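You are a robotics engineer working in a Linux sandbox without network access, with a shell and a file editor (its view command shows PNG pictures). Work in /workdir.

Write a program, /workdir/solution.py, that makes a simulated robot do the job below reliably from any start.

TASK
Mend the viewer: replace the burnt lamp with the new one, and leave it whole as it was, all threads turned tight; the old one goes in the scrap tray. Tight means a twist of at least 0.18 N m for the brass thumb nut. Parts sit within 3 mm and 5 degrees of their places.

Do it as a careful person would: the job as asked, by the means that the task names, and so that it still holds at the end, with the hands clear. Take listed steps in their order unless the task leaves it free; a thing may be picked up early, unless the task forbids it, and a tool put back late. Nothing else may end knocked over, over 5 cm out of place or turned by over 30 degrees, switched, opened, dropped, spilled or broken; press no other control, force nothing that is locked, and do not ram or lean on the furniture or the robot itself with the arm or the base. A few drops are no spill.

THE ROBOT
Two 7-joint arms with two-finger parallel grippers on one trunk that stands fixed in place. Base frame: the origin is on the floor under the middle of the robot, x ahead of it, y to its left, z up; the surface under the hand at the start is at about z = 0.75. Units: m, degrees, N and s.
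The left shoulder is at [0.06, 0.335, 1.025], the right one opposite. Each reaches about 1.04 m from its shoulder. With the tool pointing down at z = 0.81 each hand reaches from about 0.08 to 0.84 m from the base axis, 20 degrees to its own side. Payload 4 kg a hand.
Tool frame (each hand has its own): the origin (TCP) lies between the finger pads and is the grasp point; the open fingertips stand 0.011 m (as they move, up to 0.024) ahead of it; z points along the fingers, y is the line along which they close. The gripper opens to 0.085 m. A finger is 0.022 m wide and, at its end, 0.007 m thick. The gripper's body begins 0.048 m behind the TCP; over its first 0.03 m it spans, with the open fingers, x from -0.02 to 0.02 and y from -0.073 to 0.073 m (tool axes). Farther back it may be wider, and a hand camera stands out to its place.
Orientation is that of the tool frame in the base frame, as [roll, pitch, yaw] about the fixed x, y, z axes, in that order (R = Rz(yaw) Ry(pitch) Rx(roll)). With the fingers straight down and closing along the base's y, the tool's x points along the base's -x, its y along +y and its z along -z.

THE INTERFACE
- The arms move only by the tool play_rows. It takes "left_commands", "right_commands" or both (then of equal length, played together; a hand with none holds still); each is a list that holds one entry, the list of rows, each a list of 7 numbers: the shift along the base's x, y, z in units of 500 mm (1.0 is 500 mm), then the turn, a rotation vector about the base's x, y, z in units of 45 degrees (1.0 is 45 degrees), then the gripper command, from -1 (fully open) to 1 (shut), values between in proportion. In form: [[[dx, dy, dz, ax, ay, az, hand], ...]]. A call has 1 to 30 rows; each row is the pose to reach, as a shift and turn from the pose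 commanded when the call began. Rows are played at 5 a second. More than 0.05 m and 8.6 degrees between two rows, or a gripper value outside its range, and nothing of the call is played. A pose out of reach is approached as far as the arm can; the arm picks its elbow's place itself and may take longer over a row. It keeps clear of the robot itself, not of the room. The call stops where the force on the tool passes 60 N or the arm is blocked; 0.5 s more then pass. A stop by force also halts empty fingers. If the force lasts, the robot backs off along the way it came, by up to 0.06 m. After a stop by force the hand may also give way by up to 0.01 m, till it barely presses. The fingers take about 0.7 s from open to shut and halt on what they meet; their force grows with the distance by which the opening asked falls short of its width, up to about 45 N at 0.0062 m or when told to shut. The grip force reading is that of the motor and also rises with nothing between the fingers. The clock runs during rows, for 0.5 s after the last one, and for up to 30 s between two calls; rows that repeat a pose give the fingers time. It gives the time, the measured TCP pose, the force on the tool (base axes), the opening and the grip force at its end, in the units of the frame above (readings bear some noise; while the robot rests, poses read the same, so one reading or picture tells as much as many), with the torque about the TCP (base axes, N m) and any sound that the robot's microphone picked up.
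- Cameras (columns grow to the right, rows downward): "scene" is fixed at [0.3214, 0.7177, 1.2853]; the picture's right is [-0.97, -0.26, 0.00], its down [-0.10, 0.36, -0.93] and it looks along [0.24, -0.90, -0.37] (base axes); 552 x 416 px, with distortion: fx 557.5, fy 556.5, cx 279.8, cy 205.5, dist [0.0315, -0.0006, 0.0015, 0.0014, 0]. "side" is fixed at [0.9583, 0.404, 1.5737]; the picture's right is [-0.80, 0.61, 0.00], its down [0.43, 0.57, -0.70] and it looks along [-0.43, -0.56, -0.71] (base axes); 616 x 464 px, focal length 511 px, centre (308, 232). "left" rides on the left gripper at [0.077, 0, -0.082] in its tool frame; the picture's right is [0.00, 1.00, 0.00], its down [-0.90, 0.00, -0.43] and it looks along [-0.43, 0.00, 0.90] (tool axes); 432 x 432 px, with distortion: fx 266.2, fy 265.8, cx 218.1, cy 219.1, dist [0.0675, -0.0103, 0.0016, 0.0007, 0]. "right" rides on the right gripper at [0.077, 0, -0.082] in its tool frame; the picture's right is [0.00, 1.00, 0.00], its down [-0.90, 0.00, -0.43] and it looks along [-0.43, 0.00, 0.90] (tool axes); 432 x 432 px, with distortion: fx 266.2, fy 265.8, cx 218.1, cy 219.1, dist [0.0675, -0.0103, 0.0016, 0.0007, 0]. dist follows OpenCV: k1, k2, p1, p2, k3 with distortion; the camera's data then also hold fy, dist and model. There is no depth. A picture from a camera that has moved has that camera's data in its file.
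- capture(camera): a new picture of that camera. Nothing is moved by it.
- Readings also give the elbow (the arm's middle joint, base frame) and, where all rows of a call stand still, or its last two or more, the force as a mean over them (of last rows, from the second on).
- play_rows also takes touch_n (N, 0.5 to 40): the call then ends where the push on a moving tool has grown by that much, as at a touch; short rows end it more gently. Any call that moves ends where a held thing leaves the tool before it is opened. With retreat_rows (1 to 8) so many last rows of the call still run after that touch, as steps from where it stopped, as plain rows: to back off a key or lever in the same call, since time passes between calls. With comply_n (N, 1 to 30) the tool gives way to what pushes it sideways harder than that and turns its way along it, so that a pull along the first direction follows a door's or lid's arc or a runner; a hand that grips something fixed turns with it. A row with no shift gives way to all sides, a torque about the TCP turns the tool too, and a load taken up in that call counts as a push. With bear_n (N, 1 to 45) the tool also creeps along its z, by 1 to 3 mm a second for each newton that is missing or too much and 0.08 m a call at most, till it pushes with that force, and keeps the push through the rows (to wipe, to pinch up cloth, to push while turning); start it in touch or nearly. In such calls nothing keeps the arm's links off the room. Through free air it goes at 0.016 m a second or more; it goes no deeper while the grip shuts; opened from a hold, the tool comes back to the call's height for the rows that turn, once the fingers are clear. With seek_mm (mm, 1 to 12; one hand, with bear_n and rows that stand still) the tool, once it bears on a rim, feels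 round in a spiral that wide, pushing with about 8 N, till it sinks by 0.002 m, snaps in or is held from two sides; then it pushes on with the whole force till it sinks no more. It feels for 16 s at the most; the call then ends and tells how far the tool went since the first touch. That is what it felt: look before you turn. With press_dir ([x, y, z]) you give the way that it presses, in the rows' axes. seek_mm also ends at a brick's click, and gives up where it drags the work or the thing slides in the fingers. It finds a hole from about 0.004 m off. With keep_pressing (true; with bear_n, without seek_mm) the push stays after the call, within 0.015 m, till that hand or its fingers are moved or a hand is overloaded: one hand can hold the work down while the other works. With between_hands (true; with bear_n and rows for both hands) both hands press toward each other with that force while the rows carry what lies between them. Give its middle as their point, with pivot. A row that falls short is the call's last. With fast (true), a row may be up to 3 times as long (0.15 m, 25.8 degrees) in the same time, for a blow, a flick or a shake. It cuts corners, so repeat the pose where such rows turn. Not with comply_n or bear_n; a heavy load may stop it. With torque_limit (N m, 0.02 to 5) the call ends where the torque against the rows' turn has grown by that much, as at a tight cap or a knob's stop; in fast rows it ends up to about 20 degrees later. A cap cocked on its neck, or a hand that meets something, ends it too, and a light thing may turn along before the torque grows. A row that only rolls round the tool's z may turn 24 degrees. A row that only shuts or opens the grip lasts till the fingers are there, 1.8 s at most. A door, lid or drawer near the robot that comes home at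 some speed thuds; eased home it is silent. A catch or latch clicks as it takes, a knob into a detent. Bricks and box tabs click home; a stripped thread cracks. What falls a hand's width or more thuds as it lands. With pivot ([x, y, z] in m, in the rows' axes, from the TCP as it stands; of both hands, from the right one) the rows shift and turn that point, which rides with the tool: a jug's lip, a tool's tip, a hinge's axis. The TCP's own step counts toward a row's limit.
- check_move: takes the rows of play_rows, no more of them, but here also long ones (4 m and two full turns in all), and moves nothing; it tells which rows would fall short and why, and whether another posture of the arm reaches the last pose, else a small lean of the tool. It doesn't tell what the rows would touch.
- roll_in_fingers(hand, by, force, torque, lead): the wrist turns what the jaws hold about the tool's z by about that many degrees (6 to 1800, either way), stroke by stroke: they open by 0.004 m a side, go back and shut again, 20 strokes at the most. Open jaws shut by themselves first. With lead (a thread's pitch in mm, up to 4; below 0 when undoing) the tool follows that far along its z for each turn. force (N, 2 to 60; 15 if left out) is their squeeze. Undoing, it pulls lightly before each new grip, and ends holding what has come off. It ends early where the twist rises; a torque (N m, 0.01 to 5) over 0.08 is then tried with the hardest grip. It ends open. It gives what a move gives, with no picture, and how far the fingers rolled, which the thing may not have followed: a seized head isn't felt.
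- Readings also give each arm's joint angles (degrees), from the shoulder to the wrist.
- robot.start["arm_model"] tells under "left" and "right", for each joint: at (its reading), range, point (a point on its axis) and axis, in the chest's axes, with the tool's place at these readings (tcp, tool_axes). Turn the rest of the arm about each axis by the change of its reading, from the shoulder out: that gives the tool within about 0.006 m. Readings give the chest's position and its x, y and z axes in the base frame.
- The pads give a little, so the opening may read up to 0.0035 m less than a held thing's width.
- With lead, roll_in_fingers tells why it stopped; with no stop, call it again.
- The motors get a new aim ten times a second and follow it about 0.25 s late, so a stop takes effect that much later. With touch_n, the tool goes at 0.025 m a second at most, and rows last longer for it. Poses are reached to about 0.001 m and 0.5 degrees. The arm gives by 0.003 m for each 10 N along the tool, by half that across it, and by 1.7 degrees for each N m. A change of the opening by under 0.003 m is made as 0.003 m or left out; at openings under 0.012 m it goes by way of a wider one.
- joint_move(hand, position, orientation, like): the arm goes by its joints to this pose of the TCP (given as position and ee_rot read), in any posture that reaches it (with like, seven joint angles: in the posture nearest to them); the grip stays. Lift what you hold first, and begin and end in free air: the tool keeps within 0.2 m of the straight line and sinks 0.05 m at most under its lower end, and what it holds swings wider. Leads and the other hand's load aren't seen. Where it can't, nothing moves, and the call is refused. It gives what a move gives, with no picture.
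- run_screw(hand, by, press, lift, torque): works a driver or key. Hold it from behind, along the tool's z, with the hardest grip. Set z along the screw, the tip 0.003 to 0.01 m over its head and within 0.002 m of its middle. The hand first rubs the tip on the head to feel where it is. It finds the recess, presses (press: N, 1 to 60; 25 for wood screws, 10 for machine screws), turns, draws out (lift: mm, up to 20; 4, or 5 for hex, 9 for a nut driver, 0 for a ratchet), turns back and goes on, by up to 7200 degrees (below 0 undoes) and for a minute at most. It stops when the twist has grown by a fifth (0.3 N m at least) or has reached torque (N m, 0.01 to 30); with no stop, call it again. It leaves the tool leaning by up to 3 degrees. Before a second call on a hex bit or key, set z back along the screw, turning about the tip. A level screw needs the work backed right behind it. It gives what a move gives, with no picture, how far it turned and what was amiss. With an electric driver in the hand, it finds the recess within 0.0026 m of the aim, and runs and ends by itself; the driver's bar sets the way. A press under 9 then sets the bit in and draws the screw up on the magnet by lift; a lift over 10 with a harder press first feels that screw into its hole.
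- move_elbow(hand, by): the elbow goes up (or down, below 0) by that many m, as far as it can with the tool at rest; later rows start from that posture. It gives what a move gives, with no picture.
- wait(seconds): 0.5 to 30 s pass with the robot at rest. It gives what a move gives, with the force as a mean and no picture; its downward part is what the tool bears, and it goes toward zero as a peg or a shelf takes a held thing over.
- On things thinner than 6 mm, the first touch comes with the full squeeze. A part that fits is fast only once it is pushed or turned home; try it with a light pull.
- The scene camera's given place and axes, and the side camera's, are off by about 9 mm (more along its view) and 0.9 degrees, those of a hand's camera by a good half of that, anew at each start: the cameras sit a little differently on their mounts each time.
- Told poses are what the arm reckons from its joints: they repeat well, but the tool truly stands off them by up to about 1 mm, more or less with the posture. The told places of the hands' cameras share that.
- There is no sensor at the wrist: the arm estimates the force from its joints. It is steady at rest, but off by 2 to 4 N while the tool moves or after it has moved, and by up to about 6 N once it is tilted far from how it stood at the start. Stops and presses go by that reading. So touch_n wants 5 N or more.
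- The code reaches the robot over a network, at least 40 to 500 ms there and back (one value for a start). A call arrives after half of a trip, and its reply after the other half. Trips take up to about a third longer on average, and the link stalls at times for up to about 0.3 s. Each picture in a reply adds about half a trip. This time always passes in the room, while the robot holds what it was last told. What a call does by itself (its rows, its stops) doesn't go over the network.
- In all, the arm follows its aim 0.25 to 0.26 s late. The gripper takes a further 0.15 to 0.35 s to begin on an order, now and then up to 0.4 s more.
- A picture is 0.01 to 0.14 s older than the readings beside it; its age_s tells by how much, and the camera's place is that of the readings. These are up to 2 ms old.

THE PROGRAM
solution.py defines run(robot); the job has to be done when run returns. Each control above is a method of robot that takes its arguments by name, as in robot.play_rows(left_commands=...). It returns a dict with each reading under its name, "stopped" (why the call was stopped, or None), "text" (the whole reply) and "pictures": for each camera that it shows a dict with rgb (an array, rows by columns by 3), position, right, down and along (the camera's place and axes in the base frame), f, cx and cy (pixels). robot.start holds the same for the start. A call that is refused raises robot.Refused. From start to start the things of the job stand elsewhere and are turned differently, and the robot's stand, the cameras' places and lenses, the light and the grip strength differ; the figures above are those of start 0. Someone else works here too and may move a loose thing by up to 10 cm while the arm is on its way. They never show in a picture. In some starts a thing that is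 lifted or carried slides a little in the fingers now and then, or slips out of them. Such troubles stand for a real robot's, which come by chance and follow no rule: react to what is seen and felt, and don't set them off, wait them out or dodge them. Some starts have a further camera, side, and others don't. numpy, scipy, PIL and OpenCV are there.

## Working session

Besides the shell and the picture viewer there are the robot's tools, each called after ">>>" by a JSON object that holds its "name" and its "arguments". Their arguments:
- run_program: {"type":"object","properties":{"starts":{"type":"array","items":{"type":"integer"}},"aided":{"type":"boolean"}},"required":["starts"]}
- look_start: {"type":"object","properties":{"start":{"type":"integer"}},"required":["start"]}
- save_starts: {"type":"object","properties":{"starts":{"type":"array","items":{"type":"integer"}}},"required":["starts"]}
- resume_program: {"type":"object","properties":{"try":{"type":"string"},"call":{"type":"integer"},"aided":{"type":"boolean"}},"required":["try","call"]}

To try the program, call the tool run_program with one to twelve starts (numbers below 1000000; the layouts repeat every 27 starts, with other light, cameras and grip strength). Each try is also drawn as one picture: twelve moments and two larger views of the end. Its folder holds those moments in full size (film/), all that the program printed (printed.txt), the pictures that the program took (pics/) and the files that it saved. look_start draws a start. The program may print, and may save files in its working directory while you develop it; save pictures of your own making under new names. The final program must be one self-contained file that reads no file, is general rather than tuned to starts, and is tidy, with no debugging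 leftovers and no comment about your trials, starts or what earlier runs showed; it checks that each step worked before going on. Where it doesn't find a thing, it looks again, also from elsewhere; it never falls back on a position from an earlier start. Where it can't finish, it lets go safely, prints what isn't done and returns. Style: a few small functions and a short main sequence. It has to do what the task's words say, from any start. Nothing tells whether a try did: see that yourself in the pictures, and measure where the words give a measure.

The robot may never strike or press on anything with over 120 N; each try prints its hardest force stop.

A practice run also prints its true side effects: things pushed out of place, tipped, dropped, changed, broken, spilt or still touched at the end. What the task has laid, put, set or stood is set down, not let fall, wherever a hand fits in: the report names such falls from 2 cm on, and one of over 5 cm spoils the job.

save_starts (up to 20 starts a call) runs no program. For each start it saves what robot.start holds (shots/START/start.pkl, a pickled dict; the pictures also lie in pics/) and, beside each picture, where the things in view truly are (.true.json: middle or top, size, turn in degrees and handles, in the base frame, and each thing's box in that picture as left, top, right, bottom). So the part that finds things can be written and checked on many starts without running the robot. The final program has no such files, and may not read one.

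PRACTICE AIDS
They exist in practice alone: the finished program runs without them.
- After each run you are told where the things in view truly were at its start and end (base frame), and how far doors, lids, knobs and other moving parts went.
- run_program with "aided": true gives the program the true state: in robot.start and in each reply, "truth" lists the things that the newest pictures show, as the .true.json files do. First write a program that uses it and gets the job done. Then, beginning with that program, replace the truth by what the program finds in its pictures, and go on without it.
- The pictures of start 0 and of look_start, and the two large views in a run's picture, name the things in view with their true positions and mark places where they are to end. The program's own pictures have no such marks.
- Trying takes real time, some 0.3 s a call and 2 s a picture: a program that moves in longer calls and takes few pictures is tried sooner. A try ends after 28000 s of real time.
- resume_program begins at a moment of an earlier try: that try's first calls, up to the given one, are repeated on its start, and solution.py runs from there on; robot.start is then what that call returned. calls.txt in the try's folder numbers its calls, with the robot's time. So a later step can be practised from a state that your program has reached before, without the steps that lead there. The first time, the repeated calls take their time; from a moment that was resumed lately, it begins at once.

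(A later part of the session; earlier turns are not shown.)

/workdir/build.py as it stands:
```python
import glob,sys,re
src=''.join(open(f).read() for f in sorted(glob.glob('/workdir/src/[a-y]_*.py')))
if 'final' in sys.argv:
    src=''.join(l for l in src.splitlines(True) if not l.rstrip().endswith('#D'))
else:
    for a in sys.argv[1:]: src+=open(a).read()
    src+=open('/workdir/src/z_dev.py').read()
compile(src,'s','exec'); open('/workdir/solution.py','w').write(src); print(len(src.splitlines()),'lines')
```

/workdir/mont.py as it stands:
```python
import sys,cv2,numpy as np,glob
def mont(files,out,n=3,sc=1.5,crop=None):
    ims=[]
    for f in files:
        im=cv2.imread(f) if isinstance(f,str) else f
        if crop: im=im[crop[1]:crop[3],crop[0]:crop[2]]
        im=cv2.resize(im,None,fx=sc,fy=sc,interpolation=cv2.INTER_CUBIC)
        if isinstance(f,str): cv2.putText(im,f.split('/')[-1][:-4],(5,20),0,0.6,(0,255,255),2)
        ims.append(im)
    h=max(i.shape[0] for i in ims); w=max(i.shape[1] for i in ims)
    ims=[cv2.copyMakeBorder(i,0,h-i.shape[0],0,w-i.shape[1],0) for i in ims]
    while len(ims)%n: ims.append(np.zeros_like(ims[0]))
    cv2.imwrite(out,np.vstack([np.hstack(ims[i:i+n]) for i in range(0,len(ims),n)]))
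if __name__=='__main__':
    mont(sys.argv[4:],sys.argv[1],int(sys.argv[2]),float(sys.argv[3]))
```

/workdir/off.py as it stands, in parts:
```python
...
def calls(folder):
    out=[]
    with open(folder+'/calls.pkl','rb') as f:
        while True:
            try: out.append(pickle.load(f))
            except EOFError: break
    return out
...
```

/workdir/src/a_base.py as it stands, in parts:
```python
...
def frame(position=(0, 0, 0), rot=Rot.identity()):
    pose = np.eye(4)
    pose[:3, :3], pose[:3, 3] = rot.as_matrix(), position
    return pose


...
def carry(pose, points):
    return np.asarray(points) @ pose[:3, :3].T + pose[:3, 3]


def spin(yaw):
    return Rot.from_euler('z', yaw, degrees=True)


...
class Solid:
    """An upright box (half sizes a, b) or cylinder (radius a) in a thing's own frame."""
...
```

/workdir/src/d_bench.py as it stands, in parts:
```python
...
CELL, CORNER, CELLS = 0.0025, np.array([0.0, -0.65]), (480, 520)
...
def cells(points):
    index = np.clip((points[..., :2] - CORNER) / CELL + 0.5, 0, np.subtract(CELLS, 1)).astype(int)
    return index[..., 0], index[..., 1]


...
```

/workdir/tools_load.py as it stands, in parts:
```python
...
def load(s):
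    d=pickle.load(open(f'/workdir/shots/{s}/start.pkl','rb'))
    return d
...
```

```bash
cd /workdir; cp solution.py v/final_026.py; ls runs/026_start208; cat t31.py | head -20; tail -12 runs/026_start208/calls.txt | cut -c1-250
```

```text
calls.txt
film
film.png
pics
printed.txt
solution.py
import sys,re,pickle,collections,os
C=collections.defaultdict(collections.Counter)
for run in sys.argv[1:]:
    if not os.path.exists(run+'/calls.pkl'): continue
    with open(run+'/calls.pkl','rb') as f:
        while True:
            try: n,kw,r=pickle.load(f)
            except EOFError: break
            if n in('start','capture'): continue
            for l in r.get('text','').split('\n'):
                if l.startswith(('t:','left_','right_','chest','left joints','right joints','stops so far')) or not l: continue
                C[re.sub(r'-?[\d.]+','#',l)[:170]][run[5:].replace('_start','/')]+=1
for l,c in sorted(C.items(),key=lambda p:-len(p[1])): print(len(c),sum(c.values()),l,list(c)[:4] if len(c)<8 else '')
531 1047.8 s play_rows
532 1050.5 s play_rows
533 1051.8 s play_rows
534 1054.1 s play_rows
535 1056.1 s play_rows
536 1058.8 s play_rows
537 1060.1 s play_rows
538 1061.4 s play_rows
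539 1063.0 s play_rows
540 1063.1 s capture
541 1064.2 s play_rows
542 1065.8 s play_rows
```

View /workdir/runs/026_start208/film.png

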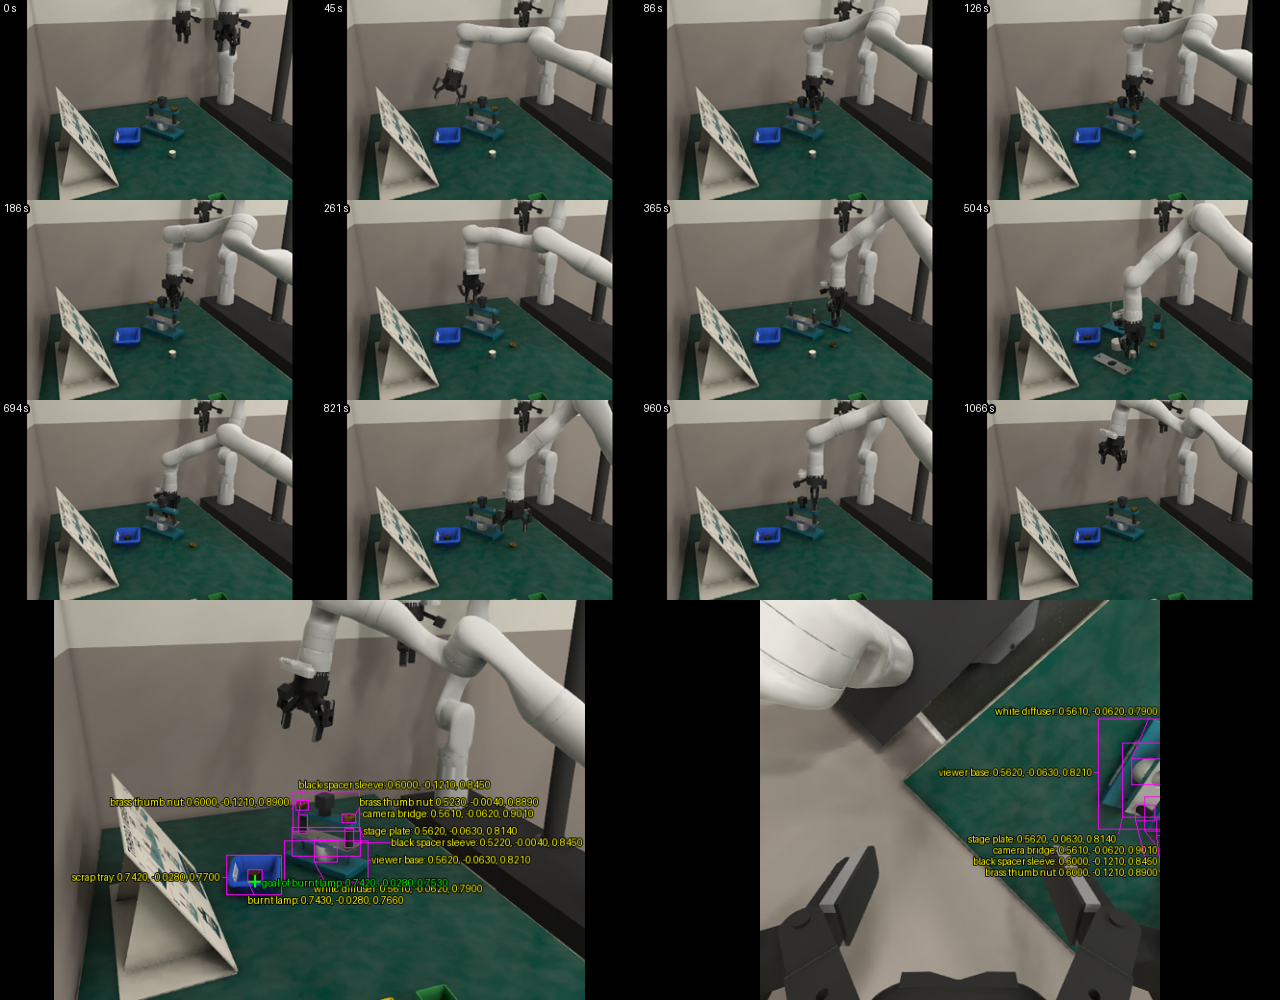

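```bash
cd /workdir && cat runs/026_start208/printed.txt | cut -c1-200; python3 t31.py runs/025_* | cut -c1-230; python3 build.py
```

```text
Starting over: the bridge met something on its way down.
Starting over: the bridge met something on its way down.
10 10 right hand out of reach, approached as far as the arm can: row # 
6 38 stopped in row # (left hand): the torque grew by the amount asked; the commanded pose is now the measured one ['025/148', '025/150', '025/159', '025/160']
4 28 stopped in row # (left hand): the force on the tool changed by as much as was asked; the commanded pose now lies on the row's line, as far along as the tool got ['025/146', '025/159', '025/162', '025/163']
2 2 heard: thud ['025/162', '025/164']
2 3 stopped in row # (left hand): the held thing left the tool; the commanded pose is now the measured one ['025/163', '025/164']
1 2 left hand out of reach, approached as far as the arm can: row # (row #: joint #, # at its end (# is at the shoulder); short by # m and # degrees) ['025/160']
1 1 heard: thud, thud ['025/164']
1 1 stopped in row # (left hand): the force on the tool passed its limit at # N (the readings are from after the stop); the commanded pose is now the measured one ['025/164']
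1 2 stopped in row # (left hand): the arm was blocked (hand on something outside); the commanded pose is now the measured one ['025/164']
1588 lines
```

>>> {"name": "run_program", "arguments": {"starts": [208,212,213,214,215,216,217,218,219,220], "aided": true}}

```text
start 208: the program ran to its end; ended at 1120 s after 547 calls; force stops 0; side effects: none; picture: runs/027_start208/film.png
truly, at the start (base frame, m): viewer base middle [0.561, -0.063, 0.821], turned -56.0 degrees; lamp middle [0.595, 0.162, 0.763], turned -146.0 degrees; white diffuser middle [0.561, -0.063, 0.79], turned -56.0 degrees; stage plate middle [0.561, -0.063, 0.814], turned -56.0 degrees; camera bridge middle [0.561, -0.063, 0.901], turned -56.0 degrees; black spacer sleeve middle [0.523, -0.005, 0.845], turned -56.0 degrees; black spacer sleeve middle [0.6, -0.121, 0.845], turned -56.0 degrees; brass thumb nut middle [0.523, -0.005, 0.889], turned -56.0 degrees; brass thumb nut middle [0.6, -0.121, 0.889], turned -56.0 degrees; scrap tray top [0.742, -0.028, 0.753], turned 75.0 degrees
truly, at the end (base frame, m): viewer base middle [0.562, -0.063, 0.821], turned -56.0 degrees; lamp middle [0.562, -0.062, 0.785], turned -40.0 degrees; white diffuser middle [0.562, -0.062, 0.79], turned -59.0 degrees; stage plate middle [0.562, -0.063, 0.814], turned -57.0 degrees; camera bridge middle [0.561, -0.062, 0.901], turned -57.0 degrees; black spacer sleeve middle [0.523, -0.004, 0.845], turned -44.0 degrees; black spacer sleeve middle [0.6, -0.121, 0.845], turned -64.0 degrees; brass thumb nut middle [0.523, -0.004, 0.889], turned 25.0 degrees; brass thumb nut middle [0.6, -0.121, 0.89], turned -5.0 degrees; burnt lamp middle [0.743, -0.03, 0.766], turned -1.0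 degrees; scrap tray top [0.742, -0.028, 0.753], turned 75.0 degrees; scrap tray middle [0.742, -0.028, 0.77], turned -105.0 degrees
Starting over: the part slipped out of the fingers.

start 212: the program ran to its end; ended at 1046 s after 525 calls; force stops 0; side effects: none; picture: runs/027_start212/film.png
truly, at the start (base frame, m): viewer base middle [0.539, -0.014, 0.821], turned -88.0 degrees; lamp middle [0.51, 0.12, 0.763], turned 90.0 degrees; white diffuser middle [0.539, -0.014, 0.79], turned -88.0 degrees; stage plate middle [0.539, -0.014, 0.814], turned -88.0 degrees; camera bridge middle [0.539, -0.014, 0.901], turned -88.0 degrees; black spacer sleeve middle [0.537, 0.056, 0.845], turned -88.0 degrees; black spacer sleeve middle [0.54, -0.084, 0.845], turned -88.0 degrees; brass thumb nut middle [0.537, 0.056, 0.889], turned -88.0 degrees; brass thumb nut middle [0.54, -0.084, 0.889], turned -88.0 degrees; scrap tray top [0.57, -0.265, 0.753], turned 90.0 degrees; scrap tray middle [0.57, -0.265, 0.77], turned -90.0 degrees
truly, at the end (base frame, m): viewer base middle [0.539, -0.014, 0.821], turned -88.0 degrees; lamp middle [0.538, -0.014, 0.785], turned 154.0 degrees; white diffuser middle [0.538, -0.014, 0.79], turned -89.0 degrees; stage plate middle [0.539, -0.014, 0.814], turned -88.0 degrees; camera bridge middle [0.538, -0.014, 0.901], turned -89.0 degrees; black spacer sleeve middle [0.537, 0.056, 0.845], turned -89.0 degrees; black spacer sleeve middle [0.54, -0.084, 0.845], turned -89.0 degrees; brass thumb nut middle [0.537, 0.056, 0.889], turned 139.0 degrees; brass thumb nut middle [0.54, -0.084, 0.89], turned -33.0 degrees; burnt lamp middle [0.571, -0.266, 0.766], turned -87.0 degrees; scrap tray top [0.57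, -0.265, 0.753], turned 90.0 degrees; scrap tray middle [0.57, -0.265, 0.77], turned -90.0 degrees; leaflet middle [0.88, -0.113, 0.883], turned -110.0 degrees

start 213: the program ran to its end; ended at 1047 s after 530 calls; force stops 0; side effects: none; picture: runs/027_start213/film.png
truly, at the start (base frame, m): viewer base middle [0.693, 0.141, 0.821], turned -64.0 degrees; lamp middle [0.54, 0.029, 0.763], turned -12.0 degrees; white diffuser middle [0.693, 0.141, 0.79], turned -64.0 degrees; stage plate middle [0.693, 0.141, 0.814], turned -64.0 degrees; camera bridge middle [0.693, 0.141, 0.901], turned -64.0 degrees; black spacer sleeve middle [0.662, 0.204, 0.845], turned -64.0 degrees; black spacer sleeve middle [0.724, 0.079, 0.845], turned -64.0 degrees; brass thumb nut middle [0.662, 0.204, 0.889], turned -64.0 degrees; brass thumb nut middle [0.724, 0.079, 0.889], turned -64.0 degrees; scrap tray top [0.567, -0.101, 0.753], turned 47.0 degrees
truly, at the end (base frame, m): viewer base middle [0.693, 0.142, 0.821], turned -64.0 degrees; lamp middle [0.693, 0.141, 0.785], turned 113.0 degrees; white diffuser middle [0.693, 0.141, 0.79], turned -64.0 degrees; stage plate middle [0.693, 0.142, 0.814], turned -64.0 degrees; camera bridge middle [0.692, 0.142, 0.901], turned -64.0 degrees; black spacer sleeve middle [0.663, 0.205, 0.845], turned -70.0 degrees; black spacer sleeve middle [0.724, 0.079, 0.845], turned -65.0 degrees; brass thumb nut middle [0.662, 0.205, 0.889], turned -111.0 degrees; brass thumb nut middle [0.724, 0.079, 0.89], turned 59.0 degrees; burnt lamp middle [0.568, -0.101, 0.766], turned -58.0 degrees; scrap tray top [0.567, -0.101, 0.753], turned 47.0 degrees; leaflet middle [0.917, -0.052, 0.883], turned -84.0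 degrees; scrap tray middle [0.567, -0.101, 0.77], turned -133.0 degrees
Starting over: the bridge is not where it should be.

start 214: the program ran to its end; ended at 1073 s after 565 calls; force stops 0; side effects: none; picture: runs/027_start214/film.png
truly, at the start (base frame, m): viewer base middle [0.623, 0.104, 0.821], turned -97.0 degrees; lamp middle [0.457, 0.028, 0.763], turned 143.0 degrees; white diffuser middle [0.623, 0.104, 0.79], turned -97.0 degrees; stage plate middle [0.623, 0.104, 0.814], turned -97.0 degrees; camera bridge middle [0.623, 0.104, 0.901], turned -97.0 degrees; black spacer sleeve middle [0.632, 0.173, 0.845], turned -97.0 degrees; black spacer sleeve middle [0.615, 0.035, 0.845], turned -97.0 degrees; brass thumb nut middle [0.632, 0.173, 0.889], turned -97.0 degrees; brass thumb nut middle [0.615, 0.035, 0.889], turned -97.0 degrees; scrap tray top [0.581, -0.089, 0.753], turned -18.0 degrees; scrap tray middle [0.581, -0.089, 0.77], turned 162.0 degrees
truly, at the end (base frame, m): viewer base middle [0.623, 0.104, 0.821], turned -97.0 degrees; lamp middle [0.623, 0.105, 0.785], turned -142.0 degrees; white diffuser middle [0.623, 0.105, 0.79], turned -98.0 degrees; stage plate middle [0.623, 0.104, 0.814], turned -97.0 degrees; camera bridge middle [0.623, 0.105, 0.901], turned -97.0 degrees; black spacer sleeve middle [0.632, 0.174, 0.845], turned -105.0 degrees; black spacer sleeve middle [0.614, 0.035, 0.845], turned -102.0 degrees; brass thumb nut middle [0.632, 0.174, 0.889], turned -87.0 degrees; brass thumb nut middle [0.615, 0.035, 0.89], turned -99.0 degrees; burnt lamp middle [0.582, -0.091, 0.766], turned -129.0 degrees; scrap tray top [0.581, -0.089, 0.753], turned -18.0 degrees; scrap tray middle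 [0.581, -0.089, 0.77], turned 162.0 degrees; leaflet middle [0.861, 0.048, 0.883], turned -81.0 degrees
Starting over: the part slipped out of the fingers.

start 215: the program ran to its end; ended at 1265 s after 520 calls; force stops 0; side effects: none; picture: runs/027_start215/film.png
truly, at the start (base frame, m): viewer base middle [0.598, -0.06, 0.821], turned -90.0 degrees; lamp middle [0.417, 0.044, 0.763], turned 65.0 degrees; white diffuser middle [0.598, -0.06, 0.79], turned -90.0 degrees; stage plate middle [0.598, -0.06, 0.814], turned -90.0 degrees; camera bridge middle [0.598, -0.06, 0.901], turned -90.0 degrees; black spacer sleeve middle [0.599, 0.01, 0.845], turned -90.0 degrees; black spacer sleeve middle [0.598, -0.13, 0.845], turned -90.0 degrees; brass thumb nut middle [0.599, 0.01, 0.889], turned -90.0 degrees; brass thumb nut middle [0.598, -0.13, 0.889], turned -90.0 degrees; scrap tray top [0.52, -0.265, 0.753], turned 90.0 degrees; scrap tray middle [0.52, -0.265, 0.77], turned -90.0 degrees
truly, at the end (base frame, m): viewer base middle [0.598, -0.06, 0.821], turned -91.0 degrees; lamp middle [0.598, -0.059, 0.785], turned 147.0 degrees; white diffuser middle [0.598, -0.059, 0.79], turned -90.0 degrees; stage plate middle [0.598, -0.06, 0.814], turned -90.0 degrees; camera bridge middle [0.598, -0.059, 0.901], turned -91.0 degrees; black spacer sleeve middle [0.598, 0.011, 0.845], turned -90.0 degrees; black spacer sleeve middle [0.597, -0.13, 0.845], turned -91.0 degrees; brass thumb nut middle [0.598, 0.01, 0.889], turned -109.0 degrees; brass thumb nut middle [0.597, -0.13, 0.89], turned -63.0 degrees; burnt lamp middle [0.521, -0.265, 0.766], turned -62.0 degrees; scrap tray top [0.52, -0.265, 0.753], turned 90.0 degrees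; leaflet middle [0.826, -0.142, 0.883], turned -80.0 degrees; scrap tray middle [0.52, -0.265, 0.77], turned -90.0 degrees

start 216: the program ran to its end; ended at 962 s after 525 calls; force stops 0; side effects: none; picture: runs/027_start216/film.png
truly, at the start (base frame, m): viewer base middle [0.482, -0.01, 0.821], turned -60.0 degrees; lamp middle [0.593, -0.215, 0.763], turned 90.0 degrees; white diffuser middle [0.482, -0.01, 0.79], turned -60.0 degrees; stage plate middle [0.482, -0.01, 0.814], turned -60.0 degrees; camera bridge middle [0.482, -0.01, 0.901], turned -60.0 degrees; black spacer sleeve middle [0.447, 0.051, 0.845], turned -60.0 degrees; black spacer sleeve middle [0.517, -0.07, 0.845], turned -60.0 degrees; brass thumb nut middle [0.447, 0.051, 0.889], turned -60.0 degrees; brass thumb nut middle [0.518, -0.07, 0.889], turned -60.0 degrees; scrap tray top [0.73, -0.007, 0.753], turned -44.0 degrees
truly, at the end (base frame, m): viewer base middle [0.482, -0.01, 0.821], turned -60.0 degrees; lamp middle [0.482, -0.01, 0.785], turned 80.0 degrees; white diffuser middle [0.483, -0.01, 0.79], turned -60.0 degrees; stage plate middle [0.483, -0.01, 0.814], turned -60.0 degrees; camera bridge middle [0.482, -0.01, 0.901], turned -60.0 degrees; black spacer sleeve middle [0.447, 0.05, 0.845], turned -59.0 degrees; black spacer sleeve middle [0.517, -0.07, 0.845], turned -60.0 degrees; brass thumb nut middle [0.447, 0.051, 0.889], turned -47.0 degrees; brass thumb nut middle [0.518, -0.07, 0.89], turned 5.0 degrees; burnt lamp middle [0.73, -0.007, 0.766], turned -17.0 degrees; scrap tray top [0.73, -0.007, 0.753], turned -44.0 degrees; scrap tray middle [0.73, -0.007, 0.77], turned 136.0 degrees

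start 217: the program ran to its end; ended at 1068 s after 541 calls; force stops 0; side effects: none; picture: runs/027_start217/film.png
truly, at the start (base frame, m): viewer base middle [0.728, 0.144, 0.821], turned -102.0 degrees; lamp middle [0.489, 0.106, 0.763], turned 128.0 degrees; white diffuser middle [0.728, 0.144, 0.79], turned -102.0 degrees; stage plate middle [0.728, 0.144, 0.814], turned -102.0 degrees; camera bridge middle [0.728, 0.144, 0.901], turned -102.0 degrees; black spacer sleeve middle [0.742, 0.213, 0.845], turned -102.0 degrees; black spacer sleeve middle [0.713, 0.076, 0.845], turned -102.0 degrees; brass thumb nut middle [0.742, 0.213, 0.889], turned -102.0 degrees; brass thumb nut middle [0.713, 0.076, 0.889], turned -102.0 degrees; scrap tray top [0.66, -0.135, 0.753], turned -133.0 degrees; scrap tray middle [0.66, -0.135, 0.77], turned 47.0 degrees
truly, at the end (base frame, m): viewer base middle [0.728, 0.145, 0.821], turned -102.0 degrees; lamp middle [0.728, 0.145, 0.785], turned -144.0 degrees; white diffuser middle [0.728, 0.145, 0.79], turned -102.0 degrees; stage plate middle [0.728, 0.144, 0.814], turned -102.0 degrees; camera bridge middle [0.727, 0.145, 0.901], turned -102.0 degrees; black spacer sleeve middle [0.742, 0.214, 0.845], turned -105.0 degrees; black spacer sleeve middle [0.713, 0.077, 0.845], turned -103.0 degrees; brass thumb nut middle [0.742, 0.213, 0.889], turned 114.0 degrees; brass thumb nut middle [0.713, 0.076, 0.89], turned -65.0 degrees; burnt lamp middle [0.661, -0.136, 0.766], turned -94.0 degrees; scrap tray top [0.66, -0.135, 0.753], turned -133.0 degrees; scrap tray middle [0.66, -0.135, 0.77], turned 47.0 degrees; leaflet middle [1.014, 0.066, 0.883], turned -94.0 degrees
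Starting over: the bridge is not where it should be.

start 218: the program ran to its end; ended at 1130 s after 536 calls; force stops 0; side effects: none; picture: runs/027_start218/film.png
truly, at the start (base frame, m): viewer base middle [0.642, 0.112, 0.821], turned -43.0 degrees; lamp middle [0.671, -0.107, 0.763], turned -168.0 degrees; white diffuser middle [0.642, 0.112, 0.79], turned -43.0 degrees; stage plate middle [0.642, 0.112, 0.814], turned -43.0 degrees; camera bridge middle [0.642, 0.112, 0.901], turned -43.0 degrees; black spacer sleeve middle [0.591, 0.16, 0.845], turned -43.0 degrees; black spacer sleeve middle [0.693, 0.064, 0.845], turned -43.0 degrees; brass thumb nut middle [0.591, 0.16, 0.889], turned -43.0 degrees; brass thumb nut middle [0.693, 0.064, 0.889], turned -43.0 degrees; scrap tray top [0.57, -0.215, 0.753], turned 90.0 degrees; scrap tray middle [0.57, -0.215, 0.77], turned -90.0 degrees
truly, at the end (base frame, m): viewer base middle [0.641, 0.111, 0.821], turned -43.0 degrees; lamp middle [0.641, 0.111, 0.785], turned -25.0 degrees; white diffuser middle [0.642, 0.111, 0.79], turned -43.0 degrees; stage plate middle [0.641, 0.112, 0.814], turned -43.0 degrees; camera bridge middle [0.641, 0.111, 0.901], turned -43.0 degrees; black spacer sleeve middle [0.59, 0.159, 0.845], turned -50.0 degrees; black spacer sleeve middle [0.692, 0.063, 0.845], turned -41.0 degrees; brass thumb nut middle [0.59, 0.159, 0.889], turned -21.0 degrees; brass thumb nut middle [0.692, 0.064, 0.89], turned 23.0 degrees; burnt lamp middle [0.57, -0.216, 0.766], turned -39.0 degrees; scrap tray top [0.57, -0.215, 0.753], turned 90.0 degrees; leaflet middle [0.918, -0.07, 0.883], turned -77.0 degrees; scrap tray middle [0.57, -0.215, 0.77],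 turned -90.0 degrees

start 219: the program ran to its end; ended at 1220 s after 680 calls; force stops 0; side effects: none; picture: runs/027_start219/film.png
truly, at the start (base frame, m): viewer base middle [0.561, 0.024, 0.821], turned -165.0 degrees; lamp middle [0.643, 0.178, 0.763], turned 99.0 degrees; white diffuser middle [0.561, 0.024, 0.79], turned -165.0 degrees; stage plate middle [0.561, 0.024, 0.814], turned -165.0 degrees; camera bridge middle [0.561, 0.024, 0.901], turned -165.0 degrees; black spacer sleeve middle [0.628, 0.042, 0.845], turned -165.0 degrees; black spacer sleeve middle [0.493, 0.005, 0.845], turned -165.0 degrees; brass thumb nut middle [0.628, 0.042, 0.889], turned -165.0 degrees; brass thumb nut middle [0.493, 0.005, 0.889], turned -165.0 degrees; scrap tray top [0.52, -0.215, 0.753], turned 90.0 degrees; scrap tray middle [0.52, -0.215, 0.77], turned -90.0 degrees
truly, at the end (base frame, m): viewer base middle [0.561, 0.024, 0.821], turned -165.0 degrees; lamp middle [0.56, 0.024, 0.785], turned 115.0 degrees; white diffuser middle [0.561, 0.024, 0.79], turned -159.0 degrees; stage plate middle [0.561, 0.024, 0.814], turned -165.0 degrees; camera bridge middle [0.561, 0.024, 0.901], turned -165.0 degrees; black spacer sleeve middle [0.629, 0.042, 0.845], turned -163.0 degrees; black spacer sleeve middle [0.493, 0.006, 0.845], turned -162.0 degrees; brass thumb nut middle [0.628, 0.042, 0.889], turned 108.0 degrees; brass thumb nut middle [0.493, 0.006, 0.889], turned -148.0 degrees; burnt lamp middle [0.529, -0.214, 0.766], turned -171.0 degrees; scrap tray top [0.522, -0.211, 0.753], turned 87.0 degrees; scrap tray middle [0.522, -0.211, 0.77], turned -93.0 degrees; leaflet middle [0.643, -0.21, 0.801], turned -76.0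 degrees
Starting over: the fingers missed the new lamp.
Starting over: the base is not where it should be.
Starting over: the plate does not go into its place.

start 220: the program ran to its end; ended at 1351 s after 623 calls; force stops 0; side effects: none; picture: runs/027_start220/film.png
truly, at the start (base frame, m): viewer base middle [0.664, -0.02, 0.821], turned -171.0 degrees; lamp middle [0.76, 0.163, 0.763], turned 111.0 degrees; white diffuser middle [0.664, -0.02, 0.79], turned -171.0 degrees; stage plate middle [0.664, -0.02, 0.814], turned -171.0 degrees; camera bridge middle [0.664, -0.02, 0.901], turned -171.0 degrees; black spacer sleeve middle [0.733, -0.01, 0.845], turned -171.0 degrees; black spacer sleeve middle [0.594, -0.031, 0.845], turned -171.0 degrees; brass thumb nut middle [0.733, -0.01, 0.889], turned -171.0 degrees; brass thumb nut middle [0.594, -0.031, 0.889], turned -171.0 degrees; scrap tray top [0.57, -0.265, 0.753], turned 90.0 degrees; scrap tray middle [0.57, -0.265, 0.77], turned -90.0 degrees
truly, at the end (base frame, m): viewer base middle [0.664, -0.02, 0.821], turned -171.0 degrees; lamp middle [0.663, -0.02, 0.785], turned 124.0 degrees; white diffuser middle [0.664, -0.02, 0.79], turned -171.0 degrees; stage plate middle [0.663, -0.02, 0.814], turned -171.0 degrees; camera bridge middle [0.664, -0.02, 0.901], turned -171.0 degrees; black spacer sleeve middle [0.733, -0.01, 0.845], turned -169.0 degrees; black spacer sleeve middle [0.594, -0.031, 0.845], turned -171.0 degrees; brass thumb nut middle [0.733, -0.009, 0.889], turned -158.0 degrees; brass thumb nut middle [0.594, -0.031, 0.889], turned -142.0 degrees; burnt lamp middle [0.571, -0.264, 0.766], turned -176.0 degrees; scrap tray top [0.57, -0.265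, 0.753], turned 90.0 degrees; scrap tray middle [0.57, -0.265, 0.77], turned -90.0 degrees; leaflet middle [0.931, 0.053, 0.883], turned -87.0 degrees
Starting over: the fingers missed the nut.
```

View /workdir/runs/027_start219/film.png

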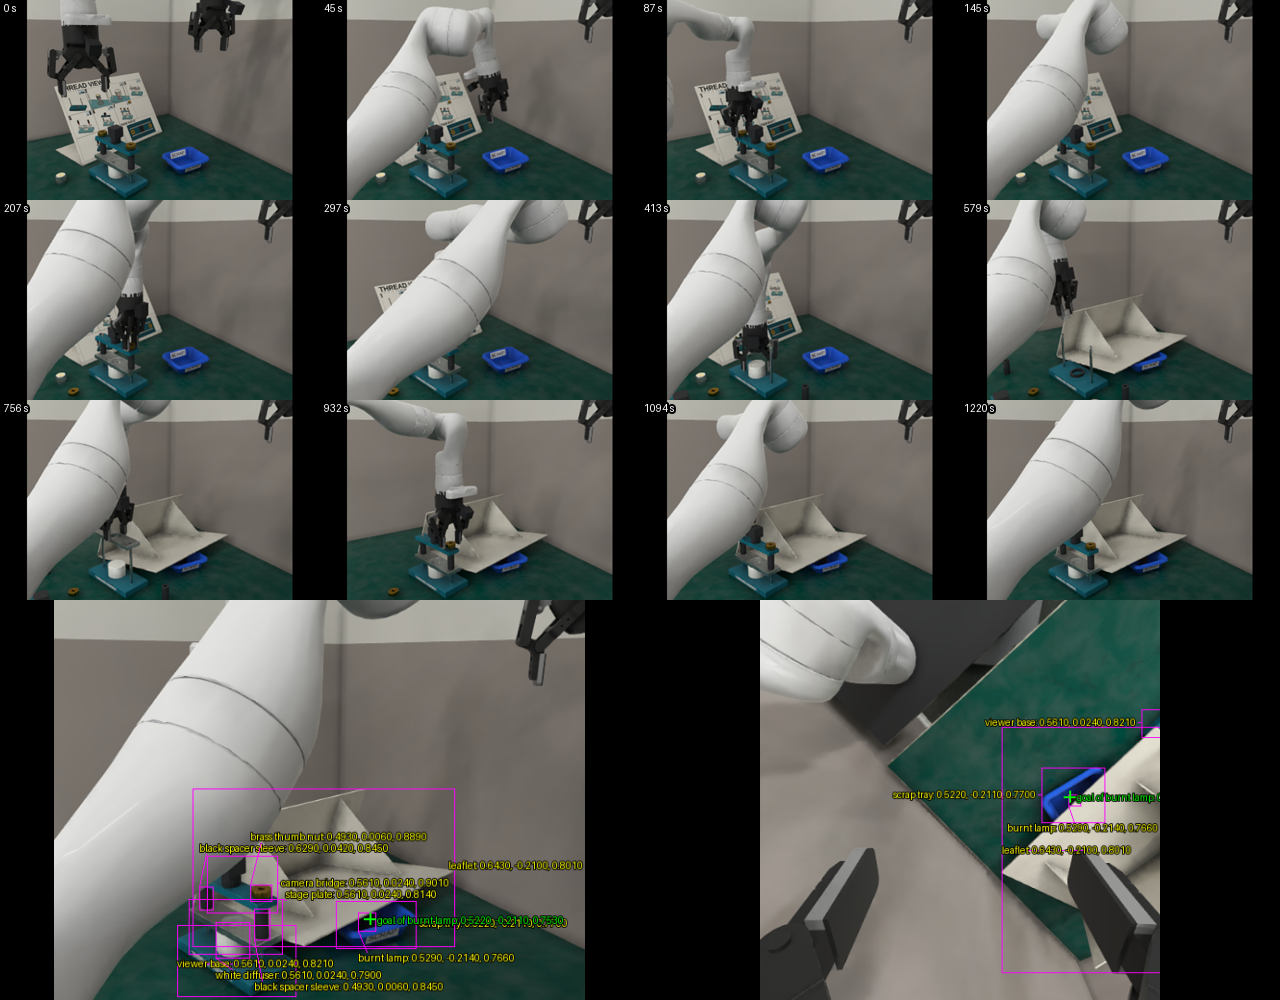

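```bash
cd /workdir && python3 build.py final >/dev/null; cmp solution.py v/final_026.py && echo same; python3 t31.py runs/027_* | cut -c1-230; cat > t38.py <<'E'
from off import *
import sys
last=None
for n,(name,kw,r) in enumerate(calls('runs/'+sys.argv[1])):
    for t in r.get('truth') or []:
        if 'leaflet' in t['name'] and 'centre' in t and (last is None or np.linalg.norm(np.subtract(t['centre'],last))>0.003):
            last=t['centre']; print(n,r.get('t'),t)
E
python3 t38.py 027_start219 | cut -c1-250
```

```text
same
10 10 right hand out of reach, approached as far as the arm can: row # 
10 63 stopped in row # (left hand): the torque grew by the amount asked; the commanded pose is now the measured one 
2 2 stopped in row # (left hand): the held thing left the tool; the commanded pose is now the measured one ['027/208', '027/214']
2 13 stopped in row # (left hand): the force on the tool changed by as much as was asked; the commanded pose now lies on the row's line, as far along as the tool got ['027/218', '027/219']
7 17.9 {'name': 'leaflet', 'centre': [0.858, -0.081, 0.883], 'size': [0.42, 0.193, 0.265], 'yaw': -73.0, 'tilt': 0, 'foot_top_z': [0.75, 1.015]}
240 485.0 {'name': 'leaflet', 'centre': [0.835, -0.117, 0.883], 'size': [0.42, 0.193, 0.265], 'yaw': -65.0, 'tilt': 0, 'foot_top_z': [0.75, 1.015]}
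247 497.9 {'name': 'leaflet', 'centre': [0.723, -0.183, 0.906], 'size': [0.42, 0.193, 0.265], 'yaw': -68.0, 'tilt': 52, 'foot_top_z': [0.748, 1.063]}
249 501.6 {'name': 'leaflet', 'centre': [0.638, -0.211, 0.801], 'size': [0.42, 0.193, 0.265], 'yaw': -75.0, 'tilt': 110, 'foot_top_z': [0.659, 0.943]}
343 652.5 {'name': 'leaflet', 'centre': [0.638, -0.215, 0.802], 'size': [0.42, 0.193, 0.265], 'yaw': -74.0, 'tilt': 110, 'foot_top_z': [0.661, 0.943]}
593 1031.0 {'name': 'leaflet', 'centre': [0.64, -0.212, 0.801], 'size': [0.42, 0.193, 0.265], 'yaw': -75.0, 'tilt': 110, 'foot_top_z': [0.661, 0.942]}
637 1148.5 {'name': 'leaflet', 'centre': [0.643, -0.21, 0.801], 'size': [0.42, 0.193, 0.265], 'yaw': -75.0, 'tilt': 110, 'foot_top_z': [0.661, 0.941]}
```

```bash
cd /workdir && n=$(grep -n -m1 "== new lamp" runs/027_start219/log.txt | cut -d: -f1); sed -n "$n,$((n+50))p" runs/027_start219/log.txt | grep -v "^plan" | sed 's/  */ /g' | cut -c1-210; cat t32.py
```

```text
== new lamp into its place
 m t457.2 [0.643 0.1781 0.825 ] y120 l0.0 e0.0 err [-0.4 0.4 -0.4] r[-0. -0.1 0.3] F[-1.7 0.8 -0.6] gap 0.0848 
 pic 46 call 226
FIT confirm new lamp 0.67 [0.643 0.1781 0.75 ] tilt 0.0 moved [-0. 0. 0.] err [0. 0.1 0. ] tilt 0 dyaw 0.0
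 m t459.0 [0.643 0.1781 0.825 ] y120 l0.0 e0.0 err [-0.1 0.4 -0.5] r[ 0.1 -0.1 0.3] F[-1.7 1. -0.5] gap 0.0449 
 m t462.0 [0.643 0.1781 0.765 ] y120 l0.0 e0.0 err [-0. 0.7 -0.2] r[ 0.1 -0.1 0.3] F[-1.1 0. 0.1] gap 0.0449 {'touch_n': 10} 
 m t463.6 [0.643 0.1781 0.765 ] y120 l0.0 e0.0 err [-0.2 0.7 -0.2] r[ 0.1 -0.1 0.3] F[-1. -0.1 0.5] gap 0.0000 
!! mishap the fingers missed the new lamp
 m t464.7 [0.643 0.1781 0.765 ] y120 l0.0 e0.0 err [-0.2 0.8 -0.3] r[ 0.1 -0.1 0.3] F[-1.2 -0.2 0.3] gap 0.0140 
 m t465.5 [0.643 0.1781 0.7889] y120 l0.0 e0.0 err [-0.6 0.6 -0.6] r[ 0.1 -0.1 0.3] F[-1.5 0.4 -1.5] gap 0.0140 
 m t468.4 [0.643 0.1781 1.08 ] y172 l12.0 e0.0 err [ 0.1 1. -0. ] r[ 0.2 -0. 0.1] F[-2.5 1.8 -0.9] gap 0.0848 
 pic 47 call 233
search new lamp None [(0.89, [0.729, 0.167, 0.75]), (0.29, [0.188, 0.354, 0.765]), (0.27, [0.189, 0.335, 0.765]), (0.23, [0.707, 0.465, 0.765]), (0.18, [0.202, 0.308, 0.765]), (0.16, [0.202, 0.218, 0.765])]
 m t472.8 [0.7382 0.1448 0.8745] y114 l-12.0 e8.2 err [-0.3 0.1 0.2] r[ 0.1 -0.2 -0.1] F[-2.1 0.7 -2.7] gap 0.0852 
 pic 48 call 235
 m t475.7 [0.7053 0.163 0.8745] y189 l12.0 e0.0 err [0.4 0.8 0.4] r[0.2 0.1 0.3] F[-0.8 1.1 0.4] gap 0.0852 
 pic 49 call 237
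 m t478.4 [0.7313 0.1901 0.8745] y264 l-12.0 e0.0 err [-0. 0.2 0.4] r[-0.1 0.4 0. ] F[-1.2 0.8 0.2] gap 0.0852 
 pic 50 call 239
FIT close new lamp 0.72 [0.7286 0.1666 0.75 ] tilt 0.0 moved [0. 0. 0.] err [-0.4 0.6 0. ] tilt 0 dyaw 0.0
== new lamp into its place
 m t485.0 [0.7286 0.1666 0.825 ] y121 l0.0 e0.0 err [-0.2 0.6 0.4] r[-0. 0. 0.1] F[-1.1 2. 0. ] gap 0.0852 
 pic 51 call 241
FIT confirm new lamp 0.73 [0.7286 0.1668 0.75 ] tilt 0.0 moved [0. 0.2 0. ] err [-0.4 0.8 0. ] tilt 0 dyaw 0.0
 m t487.2 [0.7286 0.1668 0.825 ] y121 l0.0 e0.0 err [-0.1 0.4 -0.2] r[-0. 0. 0.2] F[-0.4 0.9 -1.3] gap 0.0436 
 m t490.1 [0.7286 0.1668 0.765 ] y121 l0.0 e0.0 err [-0.2 0.9 -0.7] r[0.1 0.1 0.2] F[-1.9 0.1 -0.1] gap 0.0436 {'touch_n': 10} 
 m t492.0 [0.7286 0.1668 0.765 ] y121 l0.0 e0.0 err [-0.1 1. -0.2] r[-0. 0. 0.2] F[-1.4 0. 0.2] gap 0.0293 
 pic 52 call 245
 m t494.7 [0.7286 0.1668 0.837 ] y121 l0.0 e0.0 err [0.4 0.3 0.8] r[-0.1 0.1 0.3] F[-0.7 1.1 -2.6] gap 0.0293 
 m t497.9 [0.5608 0.0237 0.8659] y144 l-0.0 e0.0 err [-0.1 -1.6 5.5] r[-0.5 -1.9 -0.4] F[-4.3 0.9 7.6] gap 0.0293 
 pic 53 call 248
hold new lamp 55 zero 0.55 best 0.55 [0. 0.]
FIT held new lamp 0.00 [0.5617 0.0218 0.8564] tilt 1.9 moved [0. 0. 0.] err [-0.7 0.9 -0.6] tilt 2 dyaw 0.0
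FIT confirm base 0.26 [0.5602 0.0235 0.75 ] tilt 0.0 moved [-0.6 -0.1 0. ] err [-0.8 -0.5 -0.5] tilt 0 dyaw -0.3
!! mishap the base is not where it should be
 m t501.6 [0.5608 0.0237 1.08 ] y164 l12.0 e0.0 err [ 0.5 1. -0.6] r[ 0.1 0.2 -0.1] F[-2.2 1.3 -0.5] gap 0.0293 
 pic 54 call 250
search base None [(0.57, [0.56, 0.023, 0.75]), (0.13, [0.503, 0.271, 0.75])]
 m t505.0 [0.5944 0.0388 0.9682] y204 l-12.0 e0.0 err [-0.3 0.4 0.5] r[ 0.2 -0.1 0.1] F[-2.5 2.6 0.4] gap 0.0293 
 pic 55 call 252
 m t507.7 [0.5366 0.0525 0.9682] y129 l12.0 e0.0 err [-0.8 0.5 -0. ] r[ 0.5 -0.2 0.1] F[-0.7 0.7 -0.4] gap 0.0293 
 pic 56 call 254
 m t510.4 [ 0.5384 -0.0068 0.9682] y54 l-12.0 e0.0 err [-0.2 0. -0.3] r[-0.1 -0.4 0. ] F[-1.4 2.2 -0.4] gap 0.0293 
 pic 57 call 256
FIT close base 0.34 [0.5604 0.0239 0.75 ] tilt 0.0 moved [0. 0. 0.] err [-0.6 -0.1 -0.5] tilt 0 dyaw 6.1
 m t518.6 [ 0.54 -0.22 1.08] y155 l12.0 e8.3 err [-0.2 0.4 0.5] r[ 0. -0.2 0.2] F[-1.8 2.2 -0.6] gap 0.0293 
from off import *
import sys
ims=[]
for run in sys.argv[1:]:
    for k,st,make in moments(run):
        if k==20:
            p,b,h,g=make(); im=np.zeros(CELLS+(3,),np.uint8); im[b.free]=(60,140,60)
            bounds=(abs(GRID[..., 0] - 0.54) < 0.34) & (abs(GRID[..., 1]) < 0.5) & (apart(GRID, RIGHT_HAND) > 0.17) & (GRID[..., 1] + 0.55 > 2 * (0.4 - GRID[..., 0]))
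            im[bounds,2]+=100; im[tops(b.things())>0]=255; ims.append(im[::-1,::-1][60:].copy()); break
mont(ims,'v/a.png',3,0.7)
```

```bash
cd /workdir && cat > t39.py <<'E'
from off import *
import pickle,glob
out={}
for d in sorted(glob.glob('runs/01[4-9]_*')+glob.glob('runs/02*_*')):
    try: f=open(d+'/calls.pkl','rb')
    except: continue
    seen=[];n=0;free=None
    while True:
        try: name,kw,r=pickle.load(f)
        except EOFError: break
        if name=='capture':
            n+=1
            if n==17 and 'state' in r and 'free' in r['state']: free=r['state']['free']; things=r['state']['things']
        for t in r.get('truth') or []:
            if 'leaflet' in t['name'] and 'centre' in t: seen.append((*t['centre'],t['yaw'],*t['size']))
    if not seen: continue
    seen=np.array(seen); m=np.linalg.norm(seen[:,:3]-seen[0,:3],axis=1).max()
    if m>0.0015: print(d,'moved %.3f'%m)
    if free is not None: out[d[5:]]=(free,seen[0],things)
pickle.dump(out,open('v/free.pkl','wb')); a=np.array([v[1] for v in out.values()]); print(len(out),a.min(0),a.max(0))
E
python3 t39.py
cat > t40.py <<'E'
from off import *
out=pickle.load(open('v/free.pkl','rb')); ims=[]; done=set()
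for k,(free,l,things) in sorted(out.items(),reverse=True):
    key=int(k.split('start')[1])%27
    if key in done: continue
    done.add(key); free=np.unpackbits(free).reshape(CELLS).astype(bool)
    im=np.zeros(CELLS+(3,),np.uint8); im[free]=(60,140,60)
    c=carry(frame(l[:3],spin(l[3])),Solid(None,0,1,0.21,0.0965).corners); cv2.polylines(im,[np.column_stack(cells(c)[::-1]).astype(np.int32)],True,(0,0,255),1)
    p=things[0][0][:3,3]; cv2.circle(im,tuple(int(v) for v in cells(p)[::-1]),4,(255,255,255),-1)
    im=im[::-1,::-1][20:300,40:480].copy(); cv2.putText(im,str(key),(5,270),0,0.6,(255,255,255)); ims.append(im)
mont(ims[:20],'v/a.png',4,0.9)
E
python3 t40.py
```

```text
runs/015_start66 moved 0.869
runs/021_start133 moved 0.002
runs/027_start215 moved 0.010
runs/027_start219 moved 0.270
95 [   0.807   -0.148    0.883 -110.       0.42     0.193    0.265] [  1.014   0.157   0.883 -73.      0.42    0.193   0.265]
```

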